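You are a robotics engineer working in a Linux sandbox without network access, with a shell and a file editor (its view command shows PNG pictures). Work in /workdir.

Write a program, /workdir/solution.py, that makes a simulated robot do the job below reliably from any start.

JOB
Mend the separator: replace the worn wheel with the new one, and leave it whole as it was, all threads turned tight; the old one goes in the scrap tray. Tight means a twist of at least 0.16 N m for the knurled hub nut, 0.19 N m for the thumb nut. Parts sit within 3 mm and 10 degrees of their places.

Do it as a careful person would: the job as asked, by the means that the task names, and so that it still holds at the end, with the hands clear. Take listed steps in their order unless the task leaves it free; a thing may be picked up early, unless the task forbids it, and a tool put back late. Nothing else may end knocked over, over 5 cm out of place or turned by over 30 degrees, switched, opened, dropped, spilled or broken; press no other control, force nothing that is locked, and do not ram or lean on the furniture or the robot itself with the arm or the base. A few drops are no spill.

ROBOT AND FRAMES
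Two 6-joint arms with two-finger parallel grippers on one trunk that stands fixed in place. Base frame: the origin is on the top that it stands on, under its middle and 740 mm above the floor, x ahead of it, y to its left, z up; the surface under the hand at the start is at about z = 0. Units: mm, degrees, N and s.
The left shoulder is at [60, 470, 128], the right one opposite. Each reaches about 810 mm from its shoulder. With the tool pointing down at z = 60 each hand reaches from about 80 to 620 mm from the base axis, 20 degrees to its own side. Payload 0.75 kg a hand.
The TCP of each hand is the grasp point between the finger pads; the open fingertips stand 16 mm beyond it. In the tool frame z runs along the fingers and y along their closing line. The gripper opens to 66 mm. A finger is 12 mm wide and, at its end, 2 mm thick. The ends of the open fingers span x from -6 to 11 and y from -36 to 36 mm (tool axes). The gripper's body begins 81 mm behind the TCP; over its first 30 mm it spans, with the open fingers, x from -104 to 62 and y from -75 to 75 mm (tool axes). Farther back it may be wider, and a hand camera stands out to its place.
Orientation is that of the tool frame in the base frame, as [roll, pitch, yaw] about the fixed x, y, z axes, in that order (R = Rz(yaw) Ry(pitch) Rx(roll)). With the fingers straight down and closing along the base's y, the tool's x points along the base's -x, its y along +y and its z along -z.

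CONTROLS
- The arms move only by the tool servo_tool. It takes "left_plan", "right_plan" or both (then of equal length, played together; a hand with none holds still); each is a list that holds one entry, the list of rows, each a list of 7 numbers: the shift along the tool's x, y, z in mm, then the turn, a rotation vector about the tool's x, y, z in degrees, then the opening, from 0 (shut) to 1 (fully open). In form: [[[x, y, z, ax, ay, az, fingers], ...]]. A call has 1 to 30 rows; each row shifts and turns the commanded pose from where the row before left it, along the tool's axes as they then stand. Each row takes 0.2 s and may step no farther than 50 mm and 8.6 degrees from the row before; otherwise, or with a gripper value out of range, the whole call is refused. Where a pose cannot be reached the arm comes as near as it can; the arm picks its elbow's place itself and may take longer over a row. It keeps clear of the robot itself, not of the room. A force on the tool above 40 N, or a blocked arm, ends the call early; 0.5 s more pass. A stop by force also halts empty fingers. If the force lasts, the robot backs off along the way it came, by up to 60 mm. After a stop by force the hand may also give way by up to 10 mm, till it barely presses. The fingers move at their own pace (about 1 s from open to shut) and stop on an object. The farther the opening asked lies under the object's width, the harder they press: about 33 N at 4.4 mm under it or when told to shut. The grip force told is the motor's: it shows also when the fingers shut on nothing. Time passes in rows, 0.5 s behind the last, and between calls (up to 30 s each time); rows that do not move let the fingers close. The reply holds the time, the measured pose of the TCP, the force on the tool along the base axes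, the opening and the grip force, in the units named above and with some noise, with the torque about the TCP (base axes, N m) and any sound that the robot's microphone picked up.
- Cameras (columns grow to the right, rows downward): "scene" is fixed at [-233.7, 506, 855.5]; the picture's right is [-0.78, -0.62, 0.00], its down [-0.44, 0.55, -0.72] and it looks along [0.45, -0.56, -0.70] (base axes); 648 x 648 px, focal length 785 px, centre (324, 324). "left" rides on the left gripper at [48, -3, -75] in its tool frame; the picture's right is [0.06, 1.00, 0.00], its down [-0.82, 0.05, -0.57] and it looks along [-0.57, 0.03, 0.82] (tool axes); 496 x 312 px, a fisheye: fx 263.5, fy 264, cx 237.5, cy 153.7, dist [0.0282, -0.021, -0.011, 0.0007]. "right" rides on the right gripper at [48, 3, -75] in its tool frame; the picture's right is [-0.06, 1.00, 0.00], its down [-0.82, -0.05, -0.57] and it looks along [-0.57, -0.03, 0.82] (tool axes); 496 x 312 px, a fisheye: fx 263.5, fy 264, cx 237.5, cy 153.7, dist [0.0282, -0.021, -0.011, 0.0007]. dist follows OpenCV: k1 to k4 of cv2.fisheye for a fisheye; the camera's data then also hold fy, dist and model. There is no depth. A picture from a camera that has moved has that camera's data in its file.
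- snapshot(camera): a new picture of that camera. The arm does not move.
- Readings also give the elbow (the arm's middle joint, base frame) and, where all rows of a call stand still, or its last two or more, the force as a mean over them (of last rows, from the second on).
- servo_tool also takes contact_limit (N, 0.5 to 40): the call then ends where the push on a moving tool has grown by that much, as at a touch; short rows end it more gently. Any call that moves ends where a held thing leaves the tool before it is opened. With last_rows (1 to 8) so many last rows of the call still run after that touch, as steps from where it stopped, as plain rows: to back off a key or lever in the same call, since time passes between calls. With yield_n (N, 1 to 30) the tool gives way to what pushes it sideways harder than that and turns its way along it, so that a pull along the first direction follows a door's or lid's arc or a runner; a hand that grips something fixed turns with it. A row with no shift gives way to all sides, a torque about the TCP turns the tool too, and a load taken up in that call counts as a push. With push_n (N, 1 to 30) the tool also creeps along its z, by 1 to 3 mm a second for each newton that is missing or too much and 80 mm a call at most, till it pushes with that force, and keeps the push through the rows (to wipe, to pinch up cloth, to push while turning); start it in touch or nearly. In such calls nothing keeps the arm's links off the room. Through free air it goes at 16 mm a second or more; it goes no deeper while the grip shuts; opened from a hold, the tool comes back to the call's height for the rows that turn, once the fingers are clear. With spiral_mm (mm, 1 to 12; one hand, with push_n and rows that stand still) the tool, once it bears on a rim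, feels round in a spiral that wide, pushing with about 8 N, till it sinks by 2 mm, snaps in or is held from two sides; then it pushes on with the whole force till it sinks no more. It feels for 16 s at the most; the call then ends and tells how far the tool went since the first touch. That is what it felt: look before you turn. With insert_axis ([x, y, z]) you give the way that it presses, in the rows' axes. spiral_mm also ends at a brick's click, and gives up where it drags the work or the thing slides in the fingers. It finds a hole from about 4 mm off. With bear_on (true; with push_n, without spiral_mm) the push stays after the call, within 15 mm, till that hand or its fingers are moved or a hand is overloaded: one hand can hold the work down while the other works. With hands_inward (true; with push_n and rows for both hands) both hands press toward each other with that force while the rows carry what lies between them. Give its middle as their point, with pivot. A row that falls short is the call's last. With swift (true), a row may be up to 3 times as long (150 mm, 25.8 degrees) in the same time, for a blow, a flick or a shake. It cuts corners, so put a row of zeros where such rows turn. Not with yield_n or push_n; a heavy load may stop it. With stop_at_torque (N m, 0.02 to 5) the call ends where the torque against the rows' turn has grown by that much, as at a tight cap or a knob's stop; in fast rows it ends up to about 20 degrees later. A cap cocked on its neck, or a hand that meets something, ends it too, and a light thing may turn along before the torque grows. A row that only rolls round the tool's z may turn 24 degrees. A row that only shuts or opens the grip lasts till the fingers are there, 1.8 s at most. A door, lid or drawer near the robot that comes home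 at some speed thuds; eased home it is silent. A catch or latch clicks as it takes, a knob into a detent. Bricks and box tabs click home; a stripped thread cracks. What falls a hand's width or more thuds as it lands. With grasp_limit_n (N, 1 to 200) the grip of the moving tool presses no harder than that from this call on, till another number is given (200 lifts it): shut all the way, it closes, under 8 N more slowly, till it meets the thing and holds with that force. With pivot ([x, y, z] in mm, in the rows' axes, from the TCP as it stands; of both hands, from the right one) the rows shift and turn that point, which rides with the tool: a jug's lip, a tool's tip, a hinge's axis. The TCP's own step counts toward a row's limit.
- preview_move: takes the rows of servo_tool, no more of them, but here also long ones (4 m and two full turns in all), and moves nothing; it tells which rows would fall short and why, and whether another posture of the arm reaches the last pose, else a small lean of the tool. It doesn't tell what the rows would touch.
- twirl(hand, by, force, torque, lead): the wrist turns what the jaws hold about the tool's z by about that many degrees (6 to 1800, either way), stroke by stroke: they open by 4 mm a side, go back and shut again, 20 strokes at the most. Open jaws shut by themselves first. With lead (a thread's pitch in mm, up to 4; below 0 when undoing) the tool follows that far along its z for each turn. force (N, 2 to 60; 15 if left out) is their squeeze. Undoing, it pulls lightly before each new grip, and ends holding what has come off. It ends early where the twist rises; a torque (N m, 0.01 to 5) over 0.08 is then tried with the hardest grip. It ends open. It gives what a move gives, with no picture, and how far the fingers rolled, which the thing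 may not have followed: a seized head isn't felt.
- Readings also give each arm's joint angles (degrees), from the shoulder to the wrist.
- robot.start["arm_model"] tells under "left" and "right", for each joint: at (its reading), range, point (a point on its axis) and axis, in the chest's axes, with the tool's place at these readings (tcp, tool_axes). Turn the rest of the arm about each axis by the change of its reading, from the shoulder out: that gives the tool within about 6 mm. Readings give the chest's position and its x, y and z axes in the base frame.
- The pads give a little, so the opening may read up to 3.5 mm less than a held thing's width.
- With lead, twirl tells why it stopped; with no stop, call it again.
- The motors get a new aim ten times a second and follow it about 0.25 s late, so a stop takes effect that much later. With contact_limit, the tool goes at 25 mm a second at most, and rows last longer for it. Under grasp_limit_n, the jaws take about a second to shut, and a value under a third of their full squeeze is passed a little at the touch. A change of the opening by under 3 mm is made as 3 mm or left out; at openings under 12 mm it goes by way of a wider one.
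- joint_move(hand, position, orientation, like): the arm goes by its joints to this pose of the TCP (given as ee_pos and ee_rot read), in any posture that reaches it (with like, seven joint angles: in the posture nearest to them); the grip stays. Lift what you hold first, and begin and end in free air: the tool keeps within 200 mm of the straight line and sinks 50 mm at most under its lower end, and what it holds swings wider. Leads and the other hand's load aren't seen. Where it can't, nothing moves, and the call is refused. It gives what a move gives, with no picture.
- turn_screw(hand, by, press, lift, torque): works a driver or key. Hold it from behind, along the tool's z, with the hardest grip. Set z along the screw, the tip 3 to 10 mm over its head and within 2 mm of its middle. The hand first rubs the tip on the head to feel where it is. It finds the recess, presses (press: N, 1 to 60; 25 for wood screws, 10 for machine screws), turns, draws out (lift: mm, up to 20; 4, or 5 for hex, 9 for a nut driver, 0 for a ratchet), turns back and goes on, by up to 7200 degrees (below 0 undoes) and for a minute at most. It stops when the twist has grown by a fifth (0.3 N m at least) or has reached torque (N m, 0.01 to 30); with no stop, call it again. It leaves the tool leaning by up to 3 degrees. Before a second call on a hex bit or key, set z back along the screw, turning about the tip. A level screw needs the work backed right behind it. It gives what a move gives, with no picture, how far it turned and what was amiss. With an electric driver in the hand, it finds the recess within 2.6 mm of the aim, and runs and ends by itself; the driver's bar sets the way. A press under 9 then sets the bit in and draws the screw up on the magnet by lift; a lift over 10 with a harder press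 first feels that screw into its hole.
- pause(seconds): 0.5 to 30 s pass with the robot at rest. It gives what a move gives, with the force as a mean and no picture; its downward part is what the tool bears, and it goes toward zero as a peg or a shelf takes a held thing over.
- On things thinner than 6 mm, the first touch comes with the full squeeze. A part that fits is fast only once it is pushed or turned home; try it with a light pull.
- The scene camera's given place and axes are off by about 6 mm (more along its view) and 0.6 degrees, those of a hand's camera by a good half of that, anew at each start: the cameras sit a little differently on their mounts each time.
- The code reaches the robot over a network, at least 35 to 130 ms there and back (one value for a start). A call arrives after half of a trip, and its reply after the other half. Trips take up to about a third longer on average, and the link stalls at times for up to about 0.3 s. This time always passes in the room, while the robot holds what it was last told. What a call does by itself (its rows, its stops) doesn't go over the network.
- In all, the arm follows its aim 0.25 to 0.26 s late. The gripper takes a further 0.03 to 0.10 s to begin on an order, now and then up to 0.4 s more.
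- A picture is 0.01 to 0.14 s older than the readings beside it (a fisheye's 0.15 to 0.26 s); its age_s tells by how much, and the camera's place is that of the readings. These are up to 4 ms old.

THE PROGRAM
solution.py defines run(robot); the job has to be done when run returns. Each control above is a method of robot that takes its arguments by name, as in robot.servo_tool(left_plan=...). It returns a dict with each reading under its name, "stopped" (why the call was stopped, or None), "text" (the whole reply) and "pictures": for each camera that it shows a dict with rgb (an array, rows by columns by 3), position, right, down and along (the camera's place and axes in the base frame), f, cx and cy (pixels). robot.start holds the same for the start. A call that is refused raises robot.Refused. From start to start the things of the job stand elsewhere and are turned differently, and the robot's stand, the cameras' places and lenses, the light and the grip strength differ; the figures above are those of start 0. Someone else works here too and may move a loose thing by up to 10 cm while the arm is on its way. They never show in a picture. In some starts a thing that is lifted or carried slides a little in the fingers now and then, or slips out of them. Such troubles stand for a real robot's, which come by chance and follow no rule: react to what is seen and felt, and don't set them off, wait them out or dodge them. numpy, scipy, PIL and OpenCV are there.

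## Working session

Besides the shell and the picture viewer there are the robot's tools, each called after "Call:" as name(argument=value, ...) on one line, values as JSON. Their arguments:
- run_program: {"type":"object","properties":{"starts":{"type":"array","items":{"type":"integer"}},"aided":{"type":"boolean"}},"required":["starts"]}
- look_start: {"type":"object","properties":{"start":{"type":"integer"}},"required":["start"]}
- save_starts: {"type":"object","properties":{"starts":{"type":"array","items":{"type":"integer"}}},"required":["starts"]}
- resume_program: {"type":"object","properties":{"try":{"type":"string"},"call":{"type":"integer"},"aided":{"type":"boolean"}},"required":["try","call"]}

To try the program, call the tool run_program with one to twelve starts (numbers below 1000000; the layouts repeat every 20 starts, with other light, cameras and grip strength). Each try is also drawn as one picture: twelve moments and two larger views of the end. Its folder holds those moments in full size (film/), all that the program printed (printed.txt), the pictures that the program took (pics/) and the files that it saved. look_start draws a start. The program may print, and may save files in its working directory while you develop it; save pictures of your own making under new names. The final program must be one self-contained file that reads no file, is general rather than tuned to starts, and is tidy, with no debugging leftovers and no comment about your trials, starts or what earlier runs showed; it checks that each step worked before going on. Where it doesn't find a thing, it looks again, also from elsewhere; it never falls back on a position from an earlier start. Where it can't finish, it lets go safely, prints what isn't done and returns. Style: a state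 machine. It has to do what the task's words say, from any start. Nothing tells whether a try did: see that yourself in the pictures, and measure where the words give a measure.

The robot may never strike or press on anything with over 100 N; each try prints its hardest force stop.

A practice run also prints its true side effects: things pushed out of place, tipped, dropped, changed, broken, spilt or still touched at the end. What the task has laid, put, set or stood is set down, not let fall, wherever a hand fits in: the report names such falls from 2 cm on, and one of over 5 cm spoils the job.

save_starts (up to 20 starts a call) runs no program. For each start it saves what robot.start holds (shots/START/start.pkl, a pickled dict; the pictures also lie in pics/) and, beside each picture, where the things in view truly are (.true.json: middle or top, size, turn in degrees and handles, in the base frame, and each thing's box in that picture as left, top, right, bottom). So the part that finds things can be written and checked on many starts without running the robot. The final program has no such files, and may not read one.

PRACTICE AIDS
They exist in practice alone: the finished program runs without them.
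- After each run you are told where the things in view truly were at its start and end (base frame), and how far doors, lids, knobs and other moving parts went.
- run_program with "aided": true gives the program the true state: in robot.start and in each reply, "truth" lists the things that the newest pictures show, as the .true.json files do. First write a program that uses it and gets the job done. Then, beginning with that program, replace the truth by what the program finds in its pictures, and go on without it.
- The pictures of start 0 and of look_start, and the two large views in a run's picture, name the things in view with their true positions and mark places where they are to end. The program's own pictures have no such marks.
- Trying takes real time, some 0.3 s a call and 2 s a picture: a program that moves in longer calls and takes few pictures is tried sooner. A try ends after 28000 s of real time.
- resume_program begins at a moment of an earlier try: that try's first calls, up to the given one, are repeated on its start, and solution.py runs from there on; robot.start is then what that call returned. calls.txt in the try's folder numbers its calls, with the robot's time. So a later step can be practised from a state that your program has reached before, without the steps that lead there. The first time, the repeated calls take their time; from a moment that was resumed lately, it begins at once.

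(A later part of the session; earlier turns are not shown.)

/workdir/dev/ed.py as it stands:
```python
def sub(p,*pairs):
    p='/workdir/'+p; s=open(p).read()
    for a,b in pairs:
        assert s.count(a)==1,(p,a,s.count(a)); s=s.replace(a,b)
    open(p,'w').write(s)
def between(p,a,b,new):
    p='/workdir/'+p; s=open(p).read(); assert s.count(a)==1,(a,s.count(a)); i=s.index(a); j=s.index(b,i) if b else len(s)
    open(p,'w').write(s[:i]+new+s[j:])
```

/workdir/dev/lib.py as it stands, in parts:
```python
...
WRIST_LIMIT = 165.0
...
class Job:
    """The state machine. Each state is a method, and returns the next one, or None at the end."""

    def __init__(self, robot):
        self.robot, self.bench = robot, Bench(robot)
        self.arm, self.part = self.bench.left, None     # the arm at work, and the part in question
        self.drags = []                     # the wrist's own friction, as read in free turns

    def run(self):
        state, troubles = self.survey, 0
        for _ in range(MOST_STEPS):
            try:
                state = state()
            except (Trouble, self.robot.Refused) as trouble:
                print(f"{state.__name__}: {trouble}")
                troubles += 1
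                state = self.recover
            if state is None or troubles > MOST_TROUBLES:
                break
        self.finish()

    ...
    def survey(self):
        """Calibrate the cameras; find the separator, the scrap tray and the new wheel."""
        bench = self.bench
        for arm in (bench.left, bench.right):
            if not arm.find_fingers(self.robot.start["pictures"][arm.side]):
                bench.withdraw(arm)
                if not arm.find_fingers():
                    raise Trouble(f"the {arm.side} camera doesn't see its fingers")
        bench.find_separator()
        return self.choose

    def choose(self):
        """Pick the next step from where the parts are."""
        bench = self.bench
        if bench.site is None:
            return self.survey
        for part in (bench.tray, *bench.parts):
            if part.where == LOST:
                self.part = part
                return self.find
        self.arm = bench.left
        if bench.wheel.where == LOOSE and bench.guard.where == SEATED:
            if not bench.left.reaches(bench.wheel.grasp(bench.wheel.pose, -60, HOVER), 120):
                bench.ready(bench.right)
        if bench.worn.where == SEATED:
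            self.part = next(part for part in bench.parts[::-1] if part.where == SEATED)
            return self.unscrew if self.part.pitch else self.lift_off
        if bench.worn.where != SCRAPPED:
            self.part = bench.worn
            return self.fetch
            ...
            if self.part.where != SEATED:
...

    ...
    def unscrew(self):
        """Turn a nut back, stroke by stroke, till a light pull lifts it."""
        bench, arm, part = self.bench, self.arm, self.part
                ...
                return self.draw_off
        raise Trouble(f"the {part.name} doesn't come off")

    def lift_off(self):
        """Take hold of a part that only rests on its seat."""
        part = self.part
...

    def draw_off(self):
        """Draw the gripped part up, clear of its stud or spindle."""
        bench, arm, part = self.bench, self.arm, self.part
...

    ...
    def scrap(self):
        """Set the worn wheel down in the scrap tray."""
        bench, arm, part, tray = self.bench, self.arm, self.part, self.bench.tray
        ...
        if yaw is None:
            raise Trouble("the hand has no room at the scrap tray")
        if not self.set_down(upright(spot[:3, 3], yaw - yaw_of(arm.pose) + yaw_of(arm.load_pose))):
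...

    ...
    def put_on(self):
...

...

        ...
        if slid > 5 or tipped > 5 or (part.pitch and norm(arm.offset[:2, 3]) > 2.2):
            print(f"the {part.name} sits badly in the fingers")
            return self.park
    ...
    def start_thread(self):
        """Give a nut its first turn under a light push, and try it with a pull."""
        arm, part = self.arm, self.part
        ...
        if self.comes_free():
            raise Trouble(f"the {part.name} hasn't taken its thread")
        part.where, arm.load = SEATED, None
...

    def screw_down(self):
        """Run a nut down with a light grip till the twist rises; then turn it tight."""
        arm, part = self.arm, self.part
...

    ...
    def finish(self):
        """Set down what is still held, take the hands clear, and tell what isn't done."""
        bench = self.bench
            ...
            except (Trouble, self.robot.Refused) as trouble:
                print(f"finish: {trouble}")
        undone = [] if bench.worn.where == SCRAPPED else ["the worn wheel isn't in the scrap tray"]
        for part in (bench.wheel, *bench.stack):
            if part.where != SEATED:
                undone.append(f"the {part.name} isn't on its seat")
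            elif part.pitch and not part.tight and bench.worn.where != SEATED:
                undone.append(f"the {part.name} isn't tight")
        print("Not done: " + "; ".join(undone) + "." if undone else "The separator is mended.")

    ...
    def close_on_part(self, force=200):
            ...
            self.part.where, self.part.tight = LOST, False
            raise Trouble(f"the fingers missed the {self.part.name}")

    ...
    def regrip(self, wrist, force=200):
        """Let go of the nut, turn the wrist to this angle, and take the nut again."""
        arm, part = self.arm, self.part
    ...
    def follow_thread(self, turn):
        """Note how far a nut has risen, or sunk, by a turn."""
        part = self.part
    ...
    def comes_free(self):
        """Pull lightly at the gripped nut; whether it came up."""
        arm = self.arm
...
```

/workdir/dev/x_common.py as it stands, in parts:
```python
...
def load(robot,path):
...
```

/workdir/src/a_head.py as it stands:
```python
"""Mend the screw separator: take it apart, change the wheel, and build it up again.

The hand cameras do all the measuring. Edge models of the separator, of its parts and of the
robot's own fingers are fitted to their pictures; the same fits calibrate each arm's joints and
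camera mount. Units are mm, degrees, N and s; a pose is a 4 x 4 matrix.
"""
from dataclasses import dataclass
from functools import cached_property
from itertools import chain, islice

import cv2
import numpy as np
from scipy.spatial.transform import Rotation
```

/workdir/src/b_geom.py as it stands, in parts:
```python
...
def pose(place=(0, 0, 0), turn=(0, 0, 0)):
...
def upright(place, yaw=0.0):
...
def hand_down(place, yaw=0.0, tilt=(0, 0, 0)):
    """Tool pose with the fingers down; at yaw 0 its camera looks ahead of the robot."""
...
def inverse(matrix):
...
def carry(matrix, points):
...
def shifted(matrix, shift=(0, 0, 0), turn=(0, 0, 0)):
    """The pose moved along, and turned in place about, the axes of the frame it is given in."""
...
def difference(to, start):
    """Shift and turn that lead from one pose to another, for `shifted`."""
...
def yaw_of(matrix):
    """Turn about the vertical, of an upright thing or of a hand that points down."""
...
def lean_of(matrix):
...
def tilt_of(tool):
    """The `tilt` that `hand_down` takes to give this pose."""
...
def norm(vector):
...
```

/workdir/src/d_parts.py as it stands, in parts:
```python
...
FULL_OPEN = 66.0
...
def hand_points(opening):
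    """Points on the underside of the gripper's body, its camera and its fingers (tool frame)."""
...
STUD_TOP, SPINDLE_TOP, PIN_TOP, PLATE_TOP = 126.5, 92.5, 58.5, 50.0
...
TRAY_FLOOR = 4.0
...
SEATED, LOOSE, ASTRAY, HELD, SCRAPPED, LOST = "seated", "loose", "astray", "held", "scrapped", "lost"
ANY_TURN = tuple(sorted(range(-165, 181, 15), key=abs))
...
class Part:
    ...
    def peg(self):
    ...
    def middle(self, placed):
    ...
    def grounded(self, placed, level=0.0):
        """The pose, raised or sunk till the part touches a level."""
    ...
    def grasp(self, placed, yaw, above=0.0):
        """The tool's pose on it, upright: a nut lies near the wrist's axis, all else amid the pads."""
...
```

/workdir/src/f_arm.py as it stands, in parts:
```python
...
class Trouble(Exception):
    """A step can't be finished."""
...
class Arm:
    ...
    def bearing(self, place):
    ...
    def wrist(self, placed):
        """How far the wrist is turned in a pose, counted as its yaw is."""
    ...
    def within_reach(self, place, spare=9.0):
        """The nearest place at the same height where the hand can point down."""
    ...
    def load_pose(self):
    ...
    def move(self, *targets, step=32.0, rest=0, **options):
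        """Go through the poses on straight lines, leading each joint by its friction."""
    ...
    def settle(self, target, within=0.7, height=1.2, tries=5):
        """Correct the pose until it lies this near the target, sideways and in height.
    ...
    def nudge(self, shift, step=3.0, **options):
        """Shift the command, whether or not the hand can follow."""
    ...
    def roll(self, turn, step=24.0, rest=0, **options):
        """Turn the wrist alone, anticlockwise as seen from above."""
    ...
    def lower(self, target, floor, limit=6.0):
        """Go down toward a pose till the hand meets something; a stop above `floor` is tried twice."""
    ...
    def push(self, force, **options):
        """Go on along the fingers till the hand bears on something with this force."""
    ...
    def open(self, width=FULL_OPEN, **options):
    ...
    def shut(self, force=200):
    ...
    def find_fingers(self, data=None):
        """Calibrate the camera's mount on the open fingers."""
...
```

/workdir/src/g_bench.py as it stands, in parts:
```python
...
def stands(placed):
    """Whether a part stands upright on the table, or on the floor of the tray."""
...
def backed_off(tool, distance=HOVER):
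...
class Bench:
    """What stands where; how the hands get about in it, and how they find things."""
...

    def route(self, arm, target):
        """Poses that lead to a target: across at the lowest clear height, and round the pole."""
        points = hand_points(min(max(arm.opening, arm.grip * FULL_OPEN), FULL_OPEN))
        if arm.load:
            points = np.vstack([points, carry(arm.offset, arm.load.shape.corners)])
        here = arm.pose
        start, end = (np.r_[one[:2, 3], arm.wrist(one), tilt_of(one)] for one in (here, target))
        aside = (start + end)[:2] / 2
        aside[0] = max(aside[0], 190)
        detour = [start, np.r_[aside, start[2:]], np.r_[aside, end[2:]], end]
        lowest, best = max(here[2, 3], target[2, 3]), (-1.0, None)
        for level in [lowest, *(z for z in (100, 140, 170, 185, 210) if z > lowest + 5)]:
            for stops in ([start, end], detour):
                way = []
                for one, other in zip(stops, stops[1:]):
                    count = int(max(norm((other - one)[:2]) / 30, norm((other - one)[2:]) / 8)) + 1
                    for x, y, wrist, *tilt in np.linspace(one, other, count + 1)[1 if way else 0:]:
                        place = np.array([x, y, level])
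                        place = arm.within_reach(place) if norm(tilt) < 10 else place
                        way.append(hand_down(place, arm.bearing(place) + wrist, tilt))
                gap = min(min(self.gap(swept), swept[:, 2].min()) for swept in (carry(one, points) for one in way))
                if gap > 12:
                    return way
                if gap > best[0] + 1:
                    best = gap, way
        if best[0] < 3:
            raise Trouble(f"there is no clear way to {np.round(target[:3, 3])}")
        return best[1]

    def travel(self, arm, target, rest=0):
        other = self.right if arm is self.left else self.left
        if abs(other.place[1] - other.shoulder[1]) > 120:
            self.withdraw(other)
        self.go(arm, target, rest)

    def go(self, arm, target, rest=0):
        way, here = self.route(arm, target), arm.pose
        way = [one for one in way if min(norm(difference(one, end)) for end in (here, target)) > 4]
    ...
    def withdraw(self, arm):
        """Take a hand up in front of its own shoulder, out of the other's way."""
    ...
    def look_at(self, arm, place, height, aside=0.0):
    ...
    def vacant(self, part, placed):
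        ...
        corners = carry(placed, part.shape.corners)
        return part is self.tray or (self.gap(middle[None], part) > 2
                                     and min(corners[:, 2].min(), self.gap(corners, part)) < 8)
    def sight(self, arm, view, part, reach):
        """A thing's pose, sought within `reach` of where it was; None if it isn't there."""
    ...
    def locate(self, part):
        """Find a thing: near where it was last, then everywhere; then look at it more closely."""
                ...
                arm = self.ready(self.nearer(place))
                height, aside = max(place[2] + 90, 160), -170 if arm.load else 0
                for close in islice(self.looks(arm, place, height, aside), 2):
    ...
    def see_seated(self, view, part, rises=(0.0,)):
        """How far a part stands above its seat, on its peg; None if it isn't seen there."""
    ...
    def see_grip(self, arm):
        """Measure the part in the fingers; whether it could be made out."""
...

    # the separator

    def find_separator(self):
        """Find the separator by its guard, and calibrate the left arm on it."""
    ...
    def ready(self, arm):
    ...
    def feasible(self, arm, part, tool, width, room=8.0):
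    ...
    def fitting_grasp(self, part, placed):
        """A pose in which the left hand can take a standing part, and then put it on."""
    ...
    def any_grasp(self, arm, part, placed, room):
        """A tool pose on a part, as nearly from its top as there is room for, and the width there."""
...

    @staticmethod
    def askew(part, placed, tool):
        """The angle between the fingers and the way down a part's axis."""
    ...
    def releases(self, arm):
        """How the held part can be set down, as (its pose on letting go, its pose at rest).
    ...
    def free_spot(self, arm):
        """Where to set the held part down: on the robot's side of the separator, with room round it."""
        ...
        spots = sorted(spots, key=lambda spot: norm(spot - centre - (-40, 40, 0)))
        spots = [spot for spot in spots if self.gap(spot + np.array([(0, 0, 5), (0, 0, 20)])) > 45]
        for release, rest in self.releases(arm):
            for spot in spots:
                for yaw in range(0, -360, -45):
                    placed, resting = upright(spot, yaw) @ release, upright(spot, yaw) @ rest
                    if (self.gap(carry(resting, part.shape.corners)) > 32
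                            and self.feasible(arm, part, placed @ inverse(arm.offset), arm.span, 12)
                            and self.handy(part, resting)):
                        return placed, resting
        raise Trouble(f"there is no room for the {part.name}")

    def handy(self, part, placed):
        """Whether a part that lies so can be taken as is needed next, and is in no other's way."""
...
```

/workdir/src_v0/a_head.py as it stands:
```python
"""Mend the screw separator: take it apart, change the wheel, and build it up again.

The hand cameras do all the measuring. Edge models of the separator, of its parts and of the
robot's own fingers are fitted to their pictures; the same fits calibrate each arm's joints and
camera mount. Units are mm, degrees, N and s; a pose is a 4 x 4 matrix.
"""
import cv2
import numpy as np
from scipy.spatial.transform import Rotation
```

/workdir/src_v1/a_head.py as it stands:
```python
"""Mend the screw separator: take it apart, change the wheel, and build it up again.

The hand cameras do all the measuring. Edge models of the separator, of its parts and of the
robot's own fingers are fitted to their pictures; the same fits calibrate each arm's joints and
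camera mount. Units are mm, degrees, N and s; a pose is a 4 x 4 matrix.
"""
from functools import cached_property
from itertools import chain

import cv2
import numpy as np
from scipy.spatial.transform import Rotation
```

```bash
cd /workdir && cat > /tmp/ed3.py <<'E'
from ed import *
between('src/g_bench.py','    def route(self','    def travel(self','''    def route(self, arm, target):
        """Poses that lead to a target: up, across at the lowest clear height or round the pole, down."""
        points = hand_points(min(max(arm.opening, arm.grip * FULL_OPEN), FULL_OPEN))
        if arm.load:
            points = np.vstack([points, carry(arm.offset, arm.load.shape.corners)])

        def room(tool):
            swept = carry(tool, points)
            return min(self.gap(swept), swept[:, 2].min())

        ends = arm.pose, target
        start, end = (np.r_[one[:2, 3], arm.wrist(one), tilt_of(one)] for one in ends)
        aside = np.maximum((start + end)[:2] / 2, (190, -np.inf))
        detour = [start, np.r_[aside, start[2:]], np.r_[aside, end[2:]], end]
        lowest, best = max(one[2, 3] for one in ends), (-1.0, None)
        for level in [lowest, *(z for z in (100, 140, 170, 185, 210) if z > lowest + 5)]:
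            if any(room(shifted(one, (0, 0, rise))) < min(room(one), 2)
                   for one in ends for rise in np.arange(15, level - one[2, 3], 15)):
                break
            for stops in ([start, end], detour):
                way = []
                for one, other in zip(stops, stops[1:]):
                    count = int(max(norm((other - one)[:2]) / 30, norm((other - one)[2:]) / 8)) + 1
                    for x, y, wrist, *tilt in np.linspace(one, other, count + 1)[1 if way else 0:]:
                        place = np.array([x, y, level])
                        place = arm.within_reach(place) if norm(tilt) < 10 else place
                        way.append(hand_down(place, arm.bearing(place) + wrist, tilt))
                gap = min(map(room, way))
                if gap > 12:
                    return way
                if gap > best[0] + 1:
                    best = gap, way
        if best[0] < 2:
            raise Trouble(f"there is no clear way to {np.round(target[:3, 3])}")
        return best[1]

''')
sub('src/g_bench.py',
('self.gap(middle[None], part) > 2','self.gap(middle[None], part) > 1'),
('max(place[2] + 90, 160)','max(place[2] + 100, 165)'),
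('''    @staticmethod
    def askew''','''    def rough_grasp(self, part):
        """An arm that gets at a part as it lies, its tool pose, and the width there."""
        for room in (10, 3):
            grasps = [(arm, self.any_grasp(arm, part, part.pose, room)) for arm in (self.left, self.right)]
            grasps = [(arm, *grasp) for arm, grasp in grasps if grasp]
            if grasps:
                return min(grasps, key=lambda grasp: round(self.askew(part, part.pose, grasp[1]) / 12))
        raise Trouble(f"no hand gets at the {part.name}")

    @staticmethod
    def askew'''),
('''        spots = [spot for spot in spots if self.gap(spot + np.array([(0, 0, 5), (0, 0, 20)])) > 45]
        for release, rest in self.releases(arm):
            for spot in spots:
                for yaw in range(0, -360, -45):
                    placed, resting = upright(spot, yaw) @ release, upright(spot, yaw) @ rest
                    if (self.gap(carry(resting, part.shape.corners)) > 32
                            and self.feasible(arm, part, placed @ inverse(arm.offset), arm.span, 12)
                            and self.handy(part, resting)):
                        return placed, resting
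''','''        spots = [spot for spot in spots if self.gap(spot + np.array([(0, 0, 5), (0, 0, 20)])) > 40]
        for room, (release, rest) in product((32, 12), self.releases(arm)):
            for spot, yaw in product(spots, range(0, -360, -45)):
                placed, resting = upright(spot, yaw) @ release, upright(spot, yaw) @ rest
                if (self.gap(carry(resting, part.shape.corners)) > room
                        and self.feasible(arm, part, placed @ inverse(arm.offset), arm.span, room / 2.5)
                        and (room < 20 or self.handy(part, resting))):
                    return placed, resting
'''),
('''    # the separator
''','''    def in_tray(self, part):
        return (np.abs(carry(inverse(self.tray.pose), part.middle(part.pose))) < (50, 65, 35)).all()

    def note(self, part, placed):
        """Note where a thing was seen, and what that means for it."""
        if placed is None:
            part.where = LOST
            return
        part.pose, part.where = placed, LOOSE
        if part is self.worn and self.in_tray(part):
            part.where = SCRAPPED
        elif part is not self.tray and (self.in_tray(part) or self.fitting_grasp(part, placed) is None):
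            part.where = ASTRAY

    # the separator
'''))
sub('src/a_head.py',('chain, islice','chain, islice, product'),('from dataclasses','from collections import Counter\nfrom dataclasses'))
E
dev/py /tmp/ed3.py && cat > src/h_job.py <<'E'


# --------------------------------------------------------------------------------------- job

THREAD_TURNS = 6.0                          # a nut leaves its thread after about so many turns
STROKE = 2 * WRIST_LIMIT
TWIST_MARGIN = 0.10                         # nuts are turned this much tighter than they must be
SEAT_MARGIN = 3.2                           # a part measured higher than this isn't on its seat
MOST_TROUBLES, MOST_REPEATS, MOST_STEPS = 20, 4, 200


class Job:
    """The state machine. Each state is a method, and returns the next one, or None at the end."""

    def __init__(self, robot):
        self.robot, self.bench = robot, Bench(robot)
        self.arm, self.part = self.bench.left, None     # the arm at work, and the part in question
        self.drags = []                     # the wrist's own friction, as read in free turns

    def run(self):
        state, troubles = self.survey, Counter()
        for _ in range(MOST_STEPS):
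            try:
                state = state()
            except (Trouble, self.robot.Refused) as trouble:
                print(f"{state.__name__}: {trouble}")
                troubles[str(trouble)] += 1
                hopeless = troubles[str(trouble)] >= MOST_REPEATS or sum(troubles.values()) > MOST_TROUBLES
                state = None if hopeless else self.recover
            if state is None:
                break
        self.finish()

    # states

    def survey(self):
        """Calibrate the hand cameras, and find the separator."""
        bench = self.bench
        for arm in (bench.left, bench.right):
            if not arm.find_fingers(self.robot.start["pictures"][arm.side]):
                bench.withdraw(arm)
                if not arm.find_fingers():
                    raise Trouble(f"the {arm.side} camera doesn't see its fingers")
        bench.find_separator()
        return self.choose

    def choose(self):
        """Pick the next step from where the parts are."""
        bench = self.bench
        if bench.site is None:
            return self.survey
        self.arm = bench.left
        for (where, state), part in product(((LOST, self.find), (ASTRAY, self.fetch)), (bench.tray, *bench.parts)):
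            if part.where == where:
                self.part = part
                return state
        if bench.worn.where == SEATED:
            self.part = [part for part in bench.parts if part.where == SEATED][-1]
            return self.unscrew if self.part.pitch else self.lift_off
        if bench.worn.where != SCRAPPED:
            self.part = bench.worn
            return self.fetch
        for part in (bench.wheel, *bench.stack):
            self.part = part
            if part.where != SEATED:
                return self.fetch
            if part.pitch and not part.tight:
                return self.screw_down
        return self.inspect

    def find(self):
        """Look for a thing whose place isn't known: on its peg, if it was near that, or elsewhere."""
        bench, part = self.bench, self.part
        seat = bench.seat(part)[:3, 3]
        if part is not bench.tray and part.pose is not None and norm(part.pose[:2, 3] - seat[:2]) < 25:
            view = bench.look_at(bench.left, seat, max(part.peg + 55, 170))
            rise = bench.see_seated(view, part, range(0, 17, 4))
            if rise is not None:
                return self.found_on_peg(rise)
        bench.note(part, bench.locate(part))
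        return self.choose

    def unscrew(self):
        """Turn a nut back, stroke by stroke, till a light pull lifts it."""
        arm, part = self.arm, self.part
        part.tight = False
        self.approach(arm.bearing(part.pose[:3, 3]) - WRIST_LIMIT)
        for _ in range(13):
            self.regrip(-WRIST_LIMIT)
            arm.roll(STROKE)
            if arm.moment[2] > -0.2:
                self.follow_thread(STROKE)
            if self.turns_left() > 0.85 * THREAD_TURNS and self.comes_free():
                return self.draw_off
        raise Trouble(f"the {part.name} doesn't come off")

    def lift_off(self):
        """Take hold of a part that only rests on its seat."""
        part = self.part
        yaw = yaw_of(part.pose) + part.turns[0]
        self.approach(yaw)
        self.arm.settle(part.grasp(part.pose, yaw))
        self.close_on_part(part.width)
        return self.draw_off

    def draw_off(self):
        """Draw the gripped part up, clear of its stud or spindle."""
        bench, arm, part = self.bench, self.arm, self.part
        self.take_up()
        above = bench.seat(part, part.peg + 10 - part.seat[2])
        arm.move(part.grasp(above, yaw_of(arm.pose)), step=5)
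        return self.scrap if part is bench.worn else self.park

    def park(self):
        """Set the held part down on a free spot of the table, as nearly upright as can be."""
        bench, part = self.bench, self.part
        placed, resting = bench.free_spot(self.arm)
        if not self.set_down(placed, resting):
            bench.unknown.append((part.shape, resting))
            return self.park
        return self.choose

    def scrap(self):
        """Set the worn wheel down in the scrap tray."""
        bench, arm, part, tray = self.bench, self.arm, self.part, self.bench.tray
        bench.note(tray, bench.sight(arm, bench.look_at(arm, tray.pose[:3, 3], 175, -170), tray, 20))
        if tray.where == LOST:
            bench.note(tray, bench.locate(tray))
        for turn in ANY_TURN:
            held = hand_down((0, 0, 0), yaw_of(tray.pose) + turn) @ arm.offset
            placed = part.grounded(shifted(held, tray.pose[:3, 3] - part.middle(held)), TRAY_FLOOR)
            if bench.feasible(arm, part, placed @ inverse(arm.offset), arm.span):
                if not self.set_down(placed, placed):
                    raise Trouble("something is in the way at the scrap tray")
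                return self.choose
        raise Trouble("the hand has no room at the scrap tray")

    def fetch(self):
        """Look at a part from close by, and pick it up."""
        bench, part = self.bench, self.part
        tool = bench.fitting_grasp(part, part.pose) if part.where == LOOSE else None
        direct = tool is not None
        arm, tool, width = (bench.left, tool, part.width) if direct else bench.rough_grasp(part)
        self.arm = bench.ready(arm)
        arm.grip = (width + 16) / FULL_OPEN
        bench.travel(arm, backed_off(tool), rest=2)
        last, seen = part.pose, bench.sight(arm, arm.view(), part, 22)
        bench.note(part, seen)
        if seen is None:
            return self.choose
        shift, turn = part.middle(seen) - part.middle(last), difference(seen, last)[5]
        if norm(shift) > 8 or abs(turn) > (8 if stands(seen) else 20):
            return self.choose
        tool = shifted(tool, shift, (0, 0, turn))
        arm.grip = (width + 12) / FULL_OPEN
        arm.move(backed_off(tool, 20))
        self.reach_round(tool)
        arm.settle(tool)
        self.close_on_part(width)
        self.take_up()
        arm.move(backed_off(arm.pose, 32), step=12)
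        if part is bench.worn and arm is bench.left:
            return self.scrap
        return self.put_on if direct else self.park

    def put_on(self):
        """Thread the held part over its stud or spindle, and push it down as far as it goes."""
        bench, arm, part = self.bench, self.arm, self.part
        seat = bench.seat(part)
        hand = arm.bearing(seat[:3, 3]) + WRIST_LIMIT if part.pitch else yaw_of(seat)
        yaw = yaw_of(seat) if part.period else hand - yaw_of(arm.pose) + yaw_of(arm.load_pose)

        def tool(height):
            return upright((*seat[:2, 3], height), yaw) @ inverse(arm.offset)

        def rise():
            return arm.load_pose[2, 3] - seat[2, 3]

        bench.travel(arm, tool(part.peg + 18), rest=1)
        bench.see_grip(arm)
        if (abs(arm.offset[2, 3] - part.hold) > 5 or lean_of(arm.offset) < 175
                or part.pitch and norm(arm.offset[:2, 3]) > 2.8):
            print(f"the {part.name} sits badly in the fingers")
            return self.park
        arm.move(tool(part.peg + 4), step=8)
        arm.settle(tool(part.peg + 3), within=0.5, height=1.8)
        if part.pitch:
            arm.push(8, spiral_mm=3)
            return self.start_thread
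        arm.push(6)
        if rise() > PIN_TOP - PLATE_TOP + 2.5 or rise() > SEAT_MARGIN and part is not bench.wheel:
            arm.push(8, spiral_mm=3.5)
        for turn in (6, -12, 19, -26) if part is bench.wheel else ():
            if rise() > SEAT_MARGIN:        # it rests on the drive pin: feel for the pin's hole
                arm.roll(turn, step=1.0, push_n=6, stop_at_torque=0.2)
                arm.push(8)
        if rise() > SEAT_MARGIN:
            raise Trouble(f"the {part.name} stops above its seat")
        self.let_go()
        return self.check_seated

    def start_thread(self):
        """Give a nut its first turn under a light push, and try it with a pull."""
        arm, part = self.arm, self.part
        offset, arm.load = arm.offset, None
        part.where, part.pose = SEATED, self.bench.seat(part, THREAD_TURNS * part.pitch)
        arm.roll(-WRIST_LIMIT - arm.wrist(arm.pose), step=16, push_n=5, stop_at_torque=0.15)
        if arm.stopped:
            print(f"the {part.name} is cocked on its thread")
            return self.unscrew
        if not arm.opening > part.width - 6:
            part.where = LOST
        elif self.comes_free():
            arm.load, arm.offset, part.where = part, offset, HELD
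        else:
            self.follow_thread(-STROKE)
            return self.screw_down
        raise Trouble(f"the {part.name} hasn't taken its thread")

    def screw_down(self):
        """Run a nut down with a light grip till the twist rises; then turn it tight."""
        arm, part = self.arm, self.part
        if norm(arm.place - part.grasp(part.pose, 0)[:3, 3]) > 8:
            self.approach(arm.bearing(part.pose[:3, 3]) + WRIST_LIMIT)
        early = 0
        for _ in range(10):
            self.regrip(WRIST_LIMIT, force=14)
            arm.roll(-STROKE, step=20, stop_at_torque=0.1)
            self.follow_thread(arm.wrist(arm.pose) - WRIST_LIMIT)
            stiff = arm.stopped or arm.moment[2] > self.drag() + 0.1
            if stiff and self.turns_left() > 2:
                early += 1
                if early > 2:
                    break
            elif (stiff or self.turns_left() == 0) and self.tighten():
                part.tight = True
                self.let_go()
                return self.check_seated
        print(f"the {part.name} doesn't run down")
        self.let_go()
        return self.check_seated

    def check_seated(self):
        """See from above how the part just put on sits."""
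        bench, part = self.bench, self.part
        rise = bench.see_seated(self.arm.view(), part)
        if rise is None or rise > SEAT_MARGIN:
            view = bench.look_at(self.arm, part.pose[:3, 3], 185)
            rise = bench.see_seated(view, part, (0, 4, 8))
        return self.choose if rise is None or rise < SEAT_MARGIN else self.found_on_peg(rise)

    def inspect(self):
        """A last look at the scrap tray and the worn wheel in it."""
        bench, arm = self.bench, self.arm
        view = bench.look_at(arm, bench.tray.pose[:3, 3], 175)
        for part in (bench.tray, bench.worn):
            bench.note(part, bench.sight(arm, view, part, 30))
        return None if bench.worn.where == SCRAPPED and bench.tray.where == LOOSE else self.choose

    def recover(self):
        """After a trouble: draw the hand back, and carry on with what it still holds."""
        arm = self.arm
        if not arm.load and arm.grip == 0:
            arm.open(arm.opening + 12, grasp_limit_n=200)
        away = backed_off(arm.pose, np.clip(175 - arm.place[2], 0, 65))
        if norm(tilt_of(away)) < 10:
            away = hand_down(arm.within_reach(np.r_[arm.place[:2], away[2, 3]]), yaw_of(away))
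        arm.move(away, step=6)
        if not arm.load:
            return self.choose
        self.part = arm.load
        return self.park

    def finish(self):
        """Set down what is still held, take the hands clear, and tell what isn't done."""
        bench = self.bench
        for arm in (self.arm, bench.left, bench.right):
            self.arm, self.part = arm, arm.load
            steps = [self.recover, self.park] if arm.load else []
            for step in (*steps, self.recover if arm.grip == 0 else None, lambda: bench.withdraw(arm)):
                try:
                    if step:
                        step()
                except (Trouble, self.robot.Refused) as trouble:
                    print(f"finish: {trouble}")
                    arm.load = None
        undone = [] if bench.worn.where == SCRAPPED else ["the worn wheel isn't in the scrap tray"]
        for part in (bench.wheel, *bench.stack):
            if part.where != SEATED:
                undone.append(f"the {part.name} isn't on its seat")
            elif part.pitch and not part.tight:
                undone.append(f"the {part.name} hasn't been turned tight")
        print("Not done: " + "; ".join(undone) + "." if undone else "The separator is mended.")

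    # what several states share

    def found_on_peg(self, rise):
        """Note how high a part was seen on its peg. One that isn't down is taken off again."""
        part = self.part
        part.where, part.tight = SEATED, False
        if rise < SEAT_MARGIN:
            part.pose = self.bench.seat(part)
            return self.choose
        print(f"the {part.name} stands {rise:.0f} mm above its seat")
        part.pose = self.bench.seat(part, rise)
        return self.unscrew if part.pitch else self.lift_off

    def approach(self, yaw):
        """Bring the open fingers down round the part on its peg."""
        arm, part = self.arm, self.part
        if arm.grip == 0:
            arm.open(part.width + 12)
        arm.grip = (part.width + 12) / FULL_OPEN
        self.bench.travel(arm, part.grasp(part.pose, yaw, 22))
        self.reach_round(part.grasp(part.pose, yaw))

    def reach_round(self, tool):
        """Go the last bit to a grasp, feeling for anything in the way."""
        self.arm.lower(tool, tool[2, 3] + 4, limit=12)
        if self.arm.place[2] > tool[2, 3] + 5:
            self.part.where = LOST
            raise Trouble(f"the fingers met something above the {self.part.name}")

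    def close_on_part(self, width, force=200):
        self.arm.shut(force)
        if not width - 6 < self.arm.opening < width + 2.5:
            self.part.where, self.part.tight = LOST, False
            raise Trouble(f"the fingers missed the {self.part.name}")

    def take_up(self):
        """Note that the gripped part now goes with the hand, midway between the fingers."""
        arm, part = self.arm, self.part
        arm.load, part.where = part, HELD
        arm.offset = inverse(arm.pose) @ part.pose
        arm.offset[1, 3] -= part.middle(arm.offset)[1]

    def let_go(self):
        arm, part = self.arm, self.part
        arm.open(part.width + 12, grasp_limit_n=200)
        part.where, part.pose = SEATED, self.bench.seat(part)
        arm.move(part.grasp(part.pose, yaw_of(arm.pose), 40), step=15, rest=1)

    def set_down(self, placed, resting):
        """Lower the held part into a pose, let go and look at it. False if something is in the way."""
        bench, arm, part = self.bench, self.arm, self.part
        in_hand = inverse(arm.offset)

        def tool(above):
            return shifted(placed, (0, 0, above)) @ in_hand

        def height():
            return carry(arm.load_pose, part.shape.corners)[:, 2].min() - level

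        level = carry(placed, part.shape.corners)[:, 2].min()
        bench.travel(arm, tool(34 if level > 1 else 22), rest=1)
        bench.see_grip(arm)
        floor = arm.place[2] - height()
        arm.lower(shifted(tool(0), (0, 0, floor - tool(0)[2, 3] - 8)), floor + 2.5)
        if height() > 9:
            arm.move(tool(50), step=12)
            return False
        part.pose = shifted(resting, (part.middle(arm.load_pose) - part.middle(placed)) * (1, 1, 0))
        part.where = LOOSE
        arm.open(arm.opening + 15)
        arm.move(backed_off(arm.pose), step=15, rest=1)
        bench.note(part, bench.sight(arm, arm.view(), part, 20))
        return True

    def regrip(self, wrist, force=200):
        """Let go of the nut, turn the wrist to this angle, and take the nut again."""
        arm, part = self.arm, self.part
        if arm.grip == 0:
            arm.open(part.width + 11)
        turn = wrist - arm.wrist(arm.pose)
        if abs(turn) > 5:
            arm.roll(turn)
        if abs(turn) > 90:
            self.drags.append(-arm.moment[2] * np.sign(turn))
        arm.settle(part.grasp(part.pose, yaw_of(arm.pose)), within=1.2, height=1.5, tries=4)
        self.close_on_part(part.width, force)

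    def drag(self):
        return max(float(np.mean(self.drags)), 0.03) if self.drags else 0.08

    def turns_left(self):
        """How many turns a nut stands above its seat."""
        return (self.part.pose[2, 3] - self.part.seat[2]) / self.part.pitch

    def follow_thread(self, turn):
        """Note how far a nut has risen, or sunk, by a turn."""
        turns = np.clip(self.turns_left() + turn / 360, 0, THREAD_TURNS)
        self.part.pose = self.bench.seat(self.part, turns * self.part.pitch)

    def comes_free(self):
        """Pull lightly at the gripped nut; whether it came up."""
        arm, part = self.arm, self.part
        start, pulled = arm.place, 0.0
        for pull in (4.5, 2, 2, 2, 2, 2):
            arm.nudge((0, 0, pull))
            pulled += pull
            if arm.place[2] > start[2] + 2.5:
                part.pose = shifted(part.pose, arm.place - start)
                return True
            if arm.force[2] < -10:
                break
        arm.nudge((0, 0, -pulled), step=6)
        return False

    def tighten(self):
        """Turn the nut on in small steps with the full grip; whether the twist has reached its goal.

        Where the fingers slip short of the margin, a twist well above the least will do.
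        """
        arm, part = self.arm, self.part
        self.regrip(max(arm.wrist(arm.pose), 0))
        least, twists = part.twist + self.drag(), [0.0]
        while arm.wrist(arm.pose) > 10 - WRIST_LIMIT and len(twists) < 30:
            arm.roll(-np.clip((least + TWIST_MARGIN - twists[-1]) / 0.04, 2, 6), step=3, rest=3)
            twists.append(arm.moment[2])
            if np.mean(twists[-2:]) > least + TWIST_MARGIN:
                return True
        return np.mean(sorted(twists)[-5:]) > least + TWIST_MARGIN / 2


def run(robot):
    Job(robot).run()
E
python3 dev/build.py lib && python3 -c "
import sys; sys.path.insert(0,'dev'); import lib" && awk 'length>112{print FILENAME": "FNR": "length}' src/*.py
```

```text
src/h_job.py: 53: 115
```

```bash
cd /workdir; ls; wc -l src/* dev/*.py
```

```text
dev
pics
runs
shots
solution.py
src
src_v0
src_v1
start0
    15 src/a_head.py
   109 src/b_geom.py
   128 src/c_shape.py
   178 src/d_parts.py
   230 src/e_vision.py
   311 src/f_arm.py
   452 src/g_bench.py
   426 src/h_job.py
    17 dev/base0.py
     8 dev/build.py
    38 dev/bundle0.py
     8 dev/ed.py
   138 dev/edge0.py
    85 dev/finger0.py
    29 dev/hooks.py
    41 dev/kin0.py
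  1878 dev/lib.py
  1629 dev/lib_v1.py
    14 dev/mont.py
    37 dev/off.py
    66 dev/trace.py
    42 dev/util.py
    46 dev/x1.py
    42 dev/x2.py
    57 dev/x3.py
    37 dev/x_common.py
  6061 total
```

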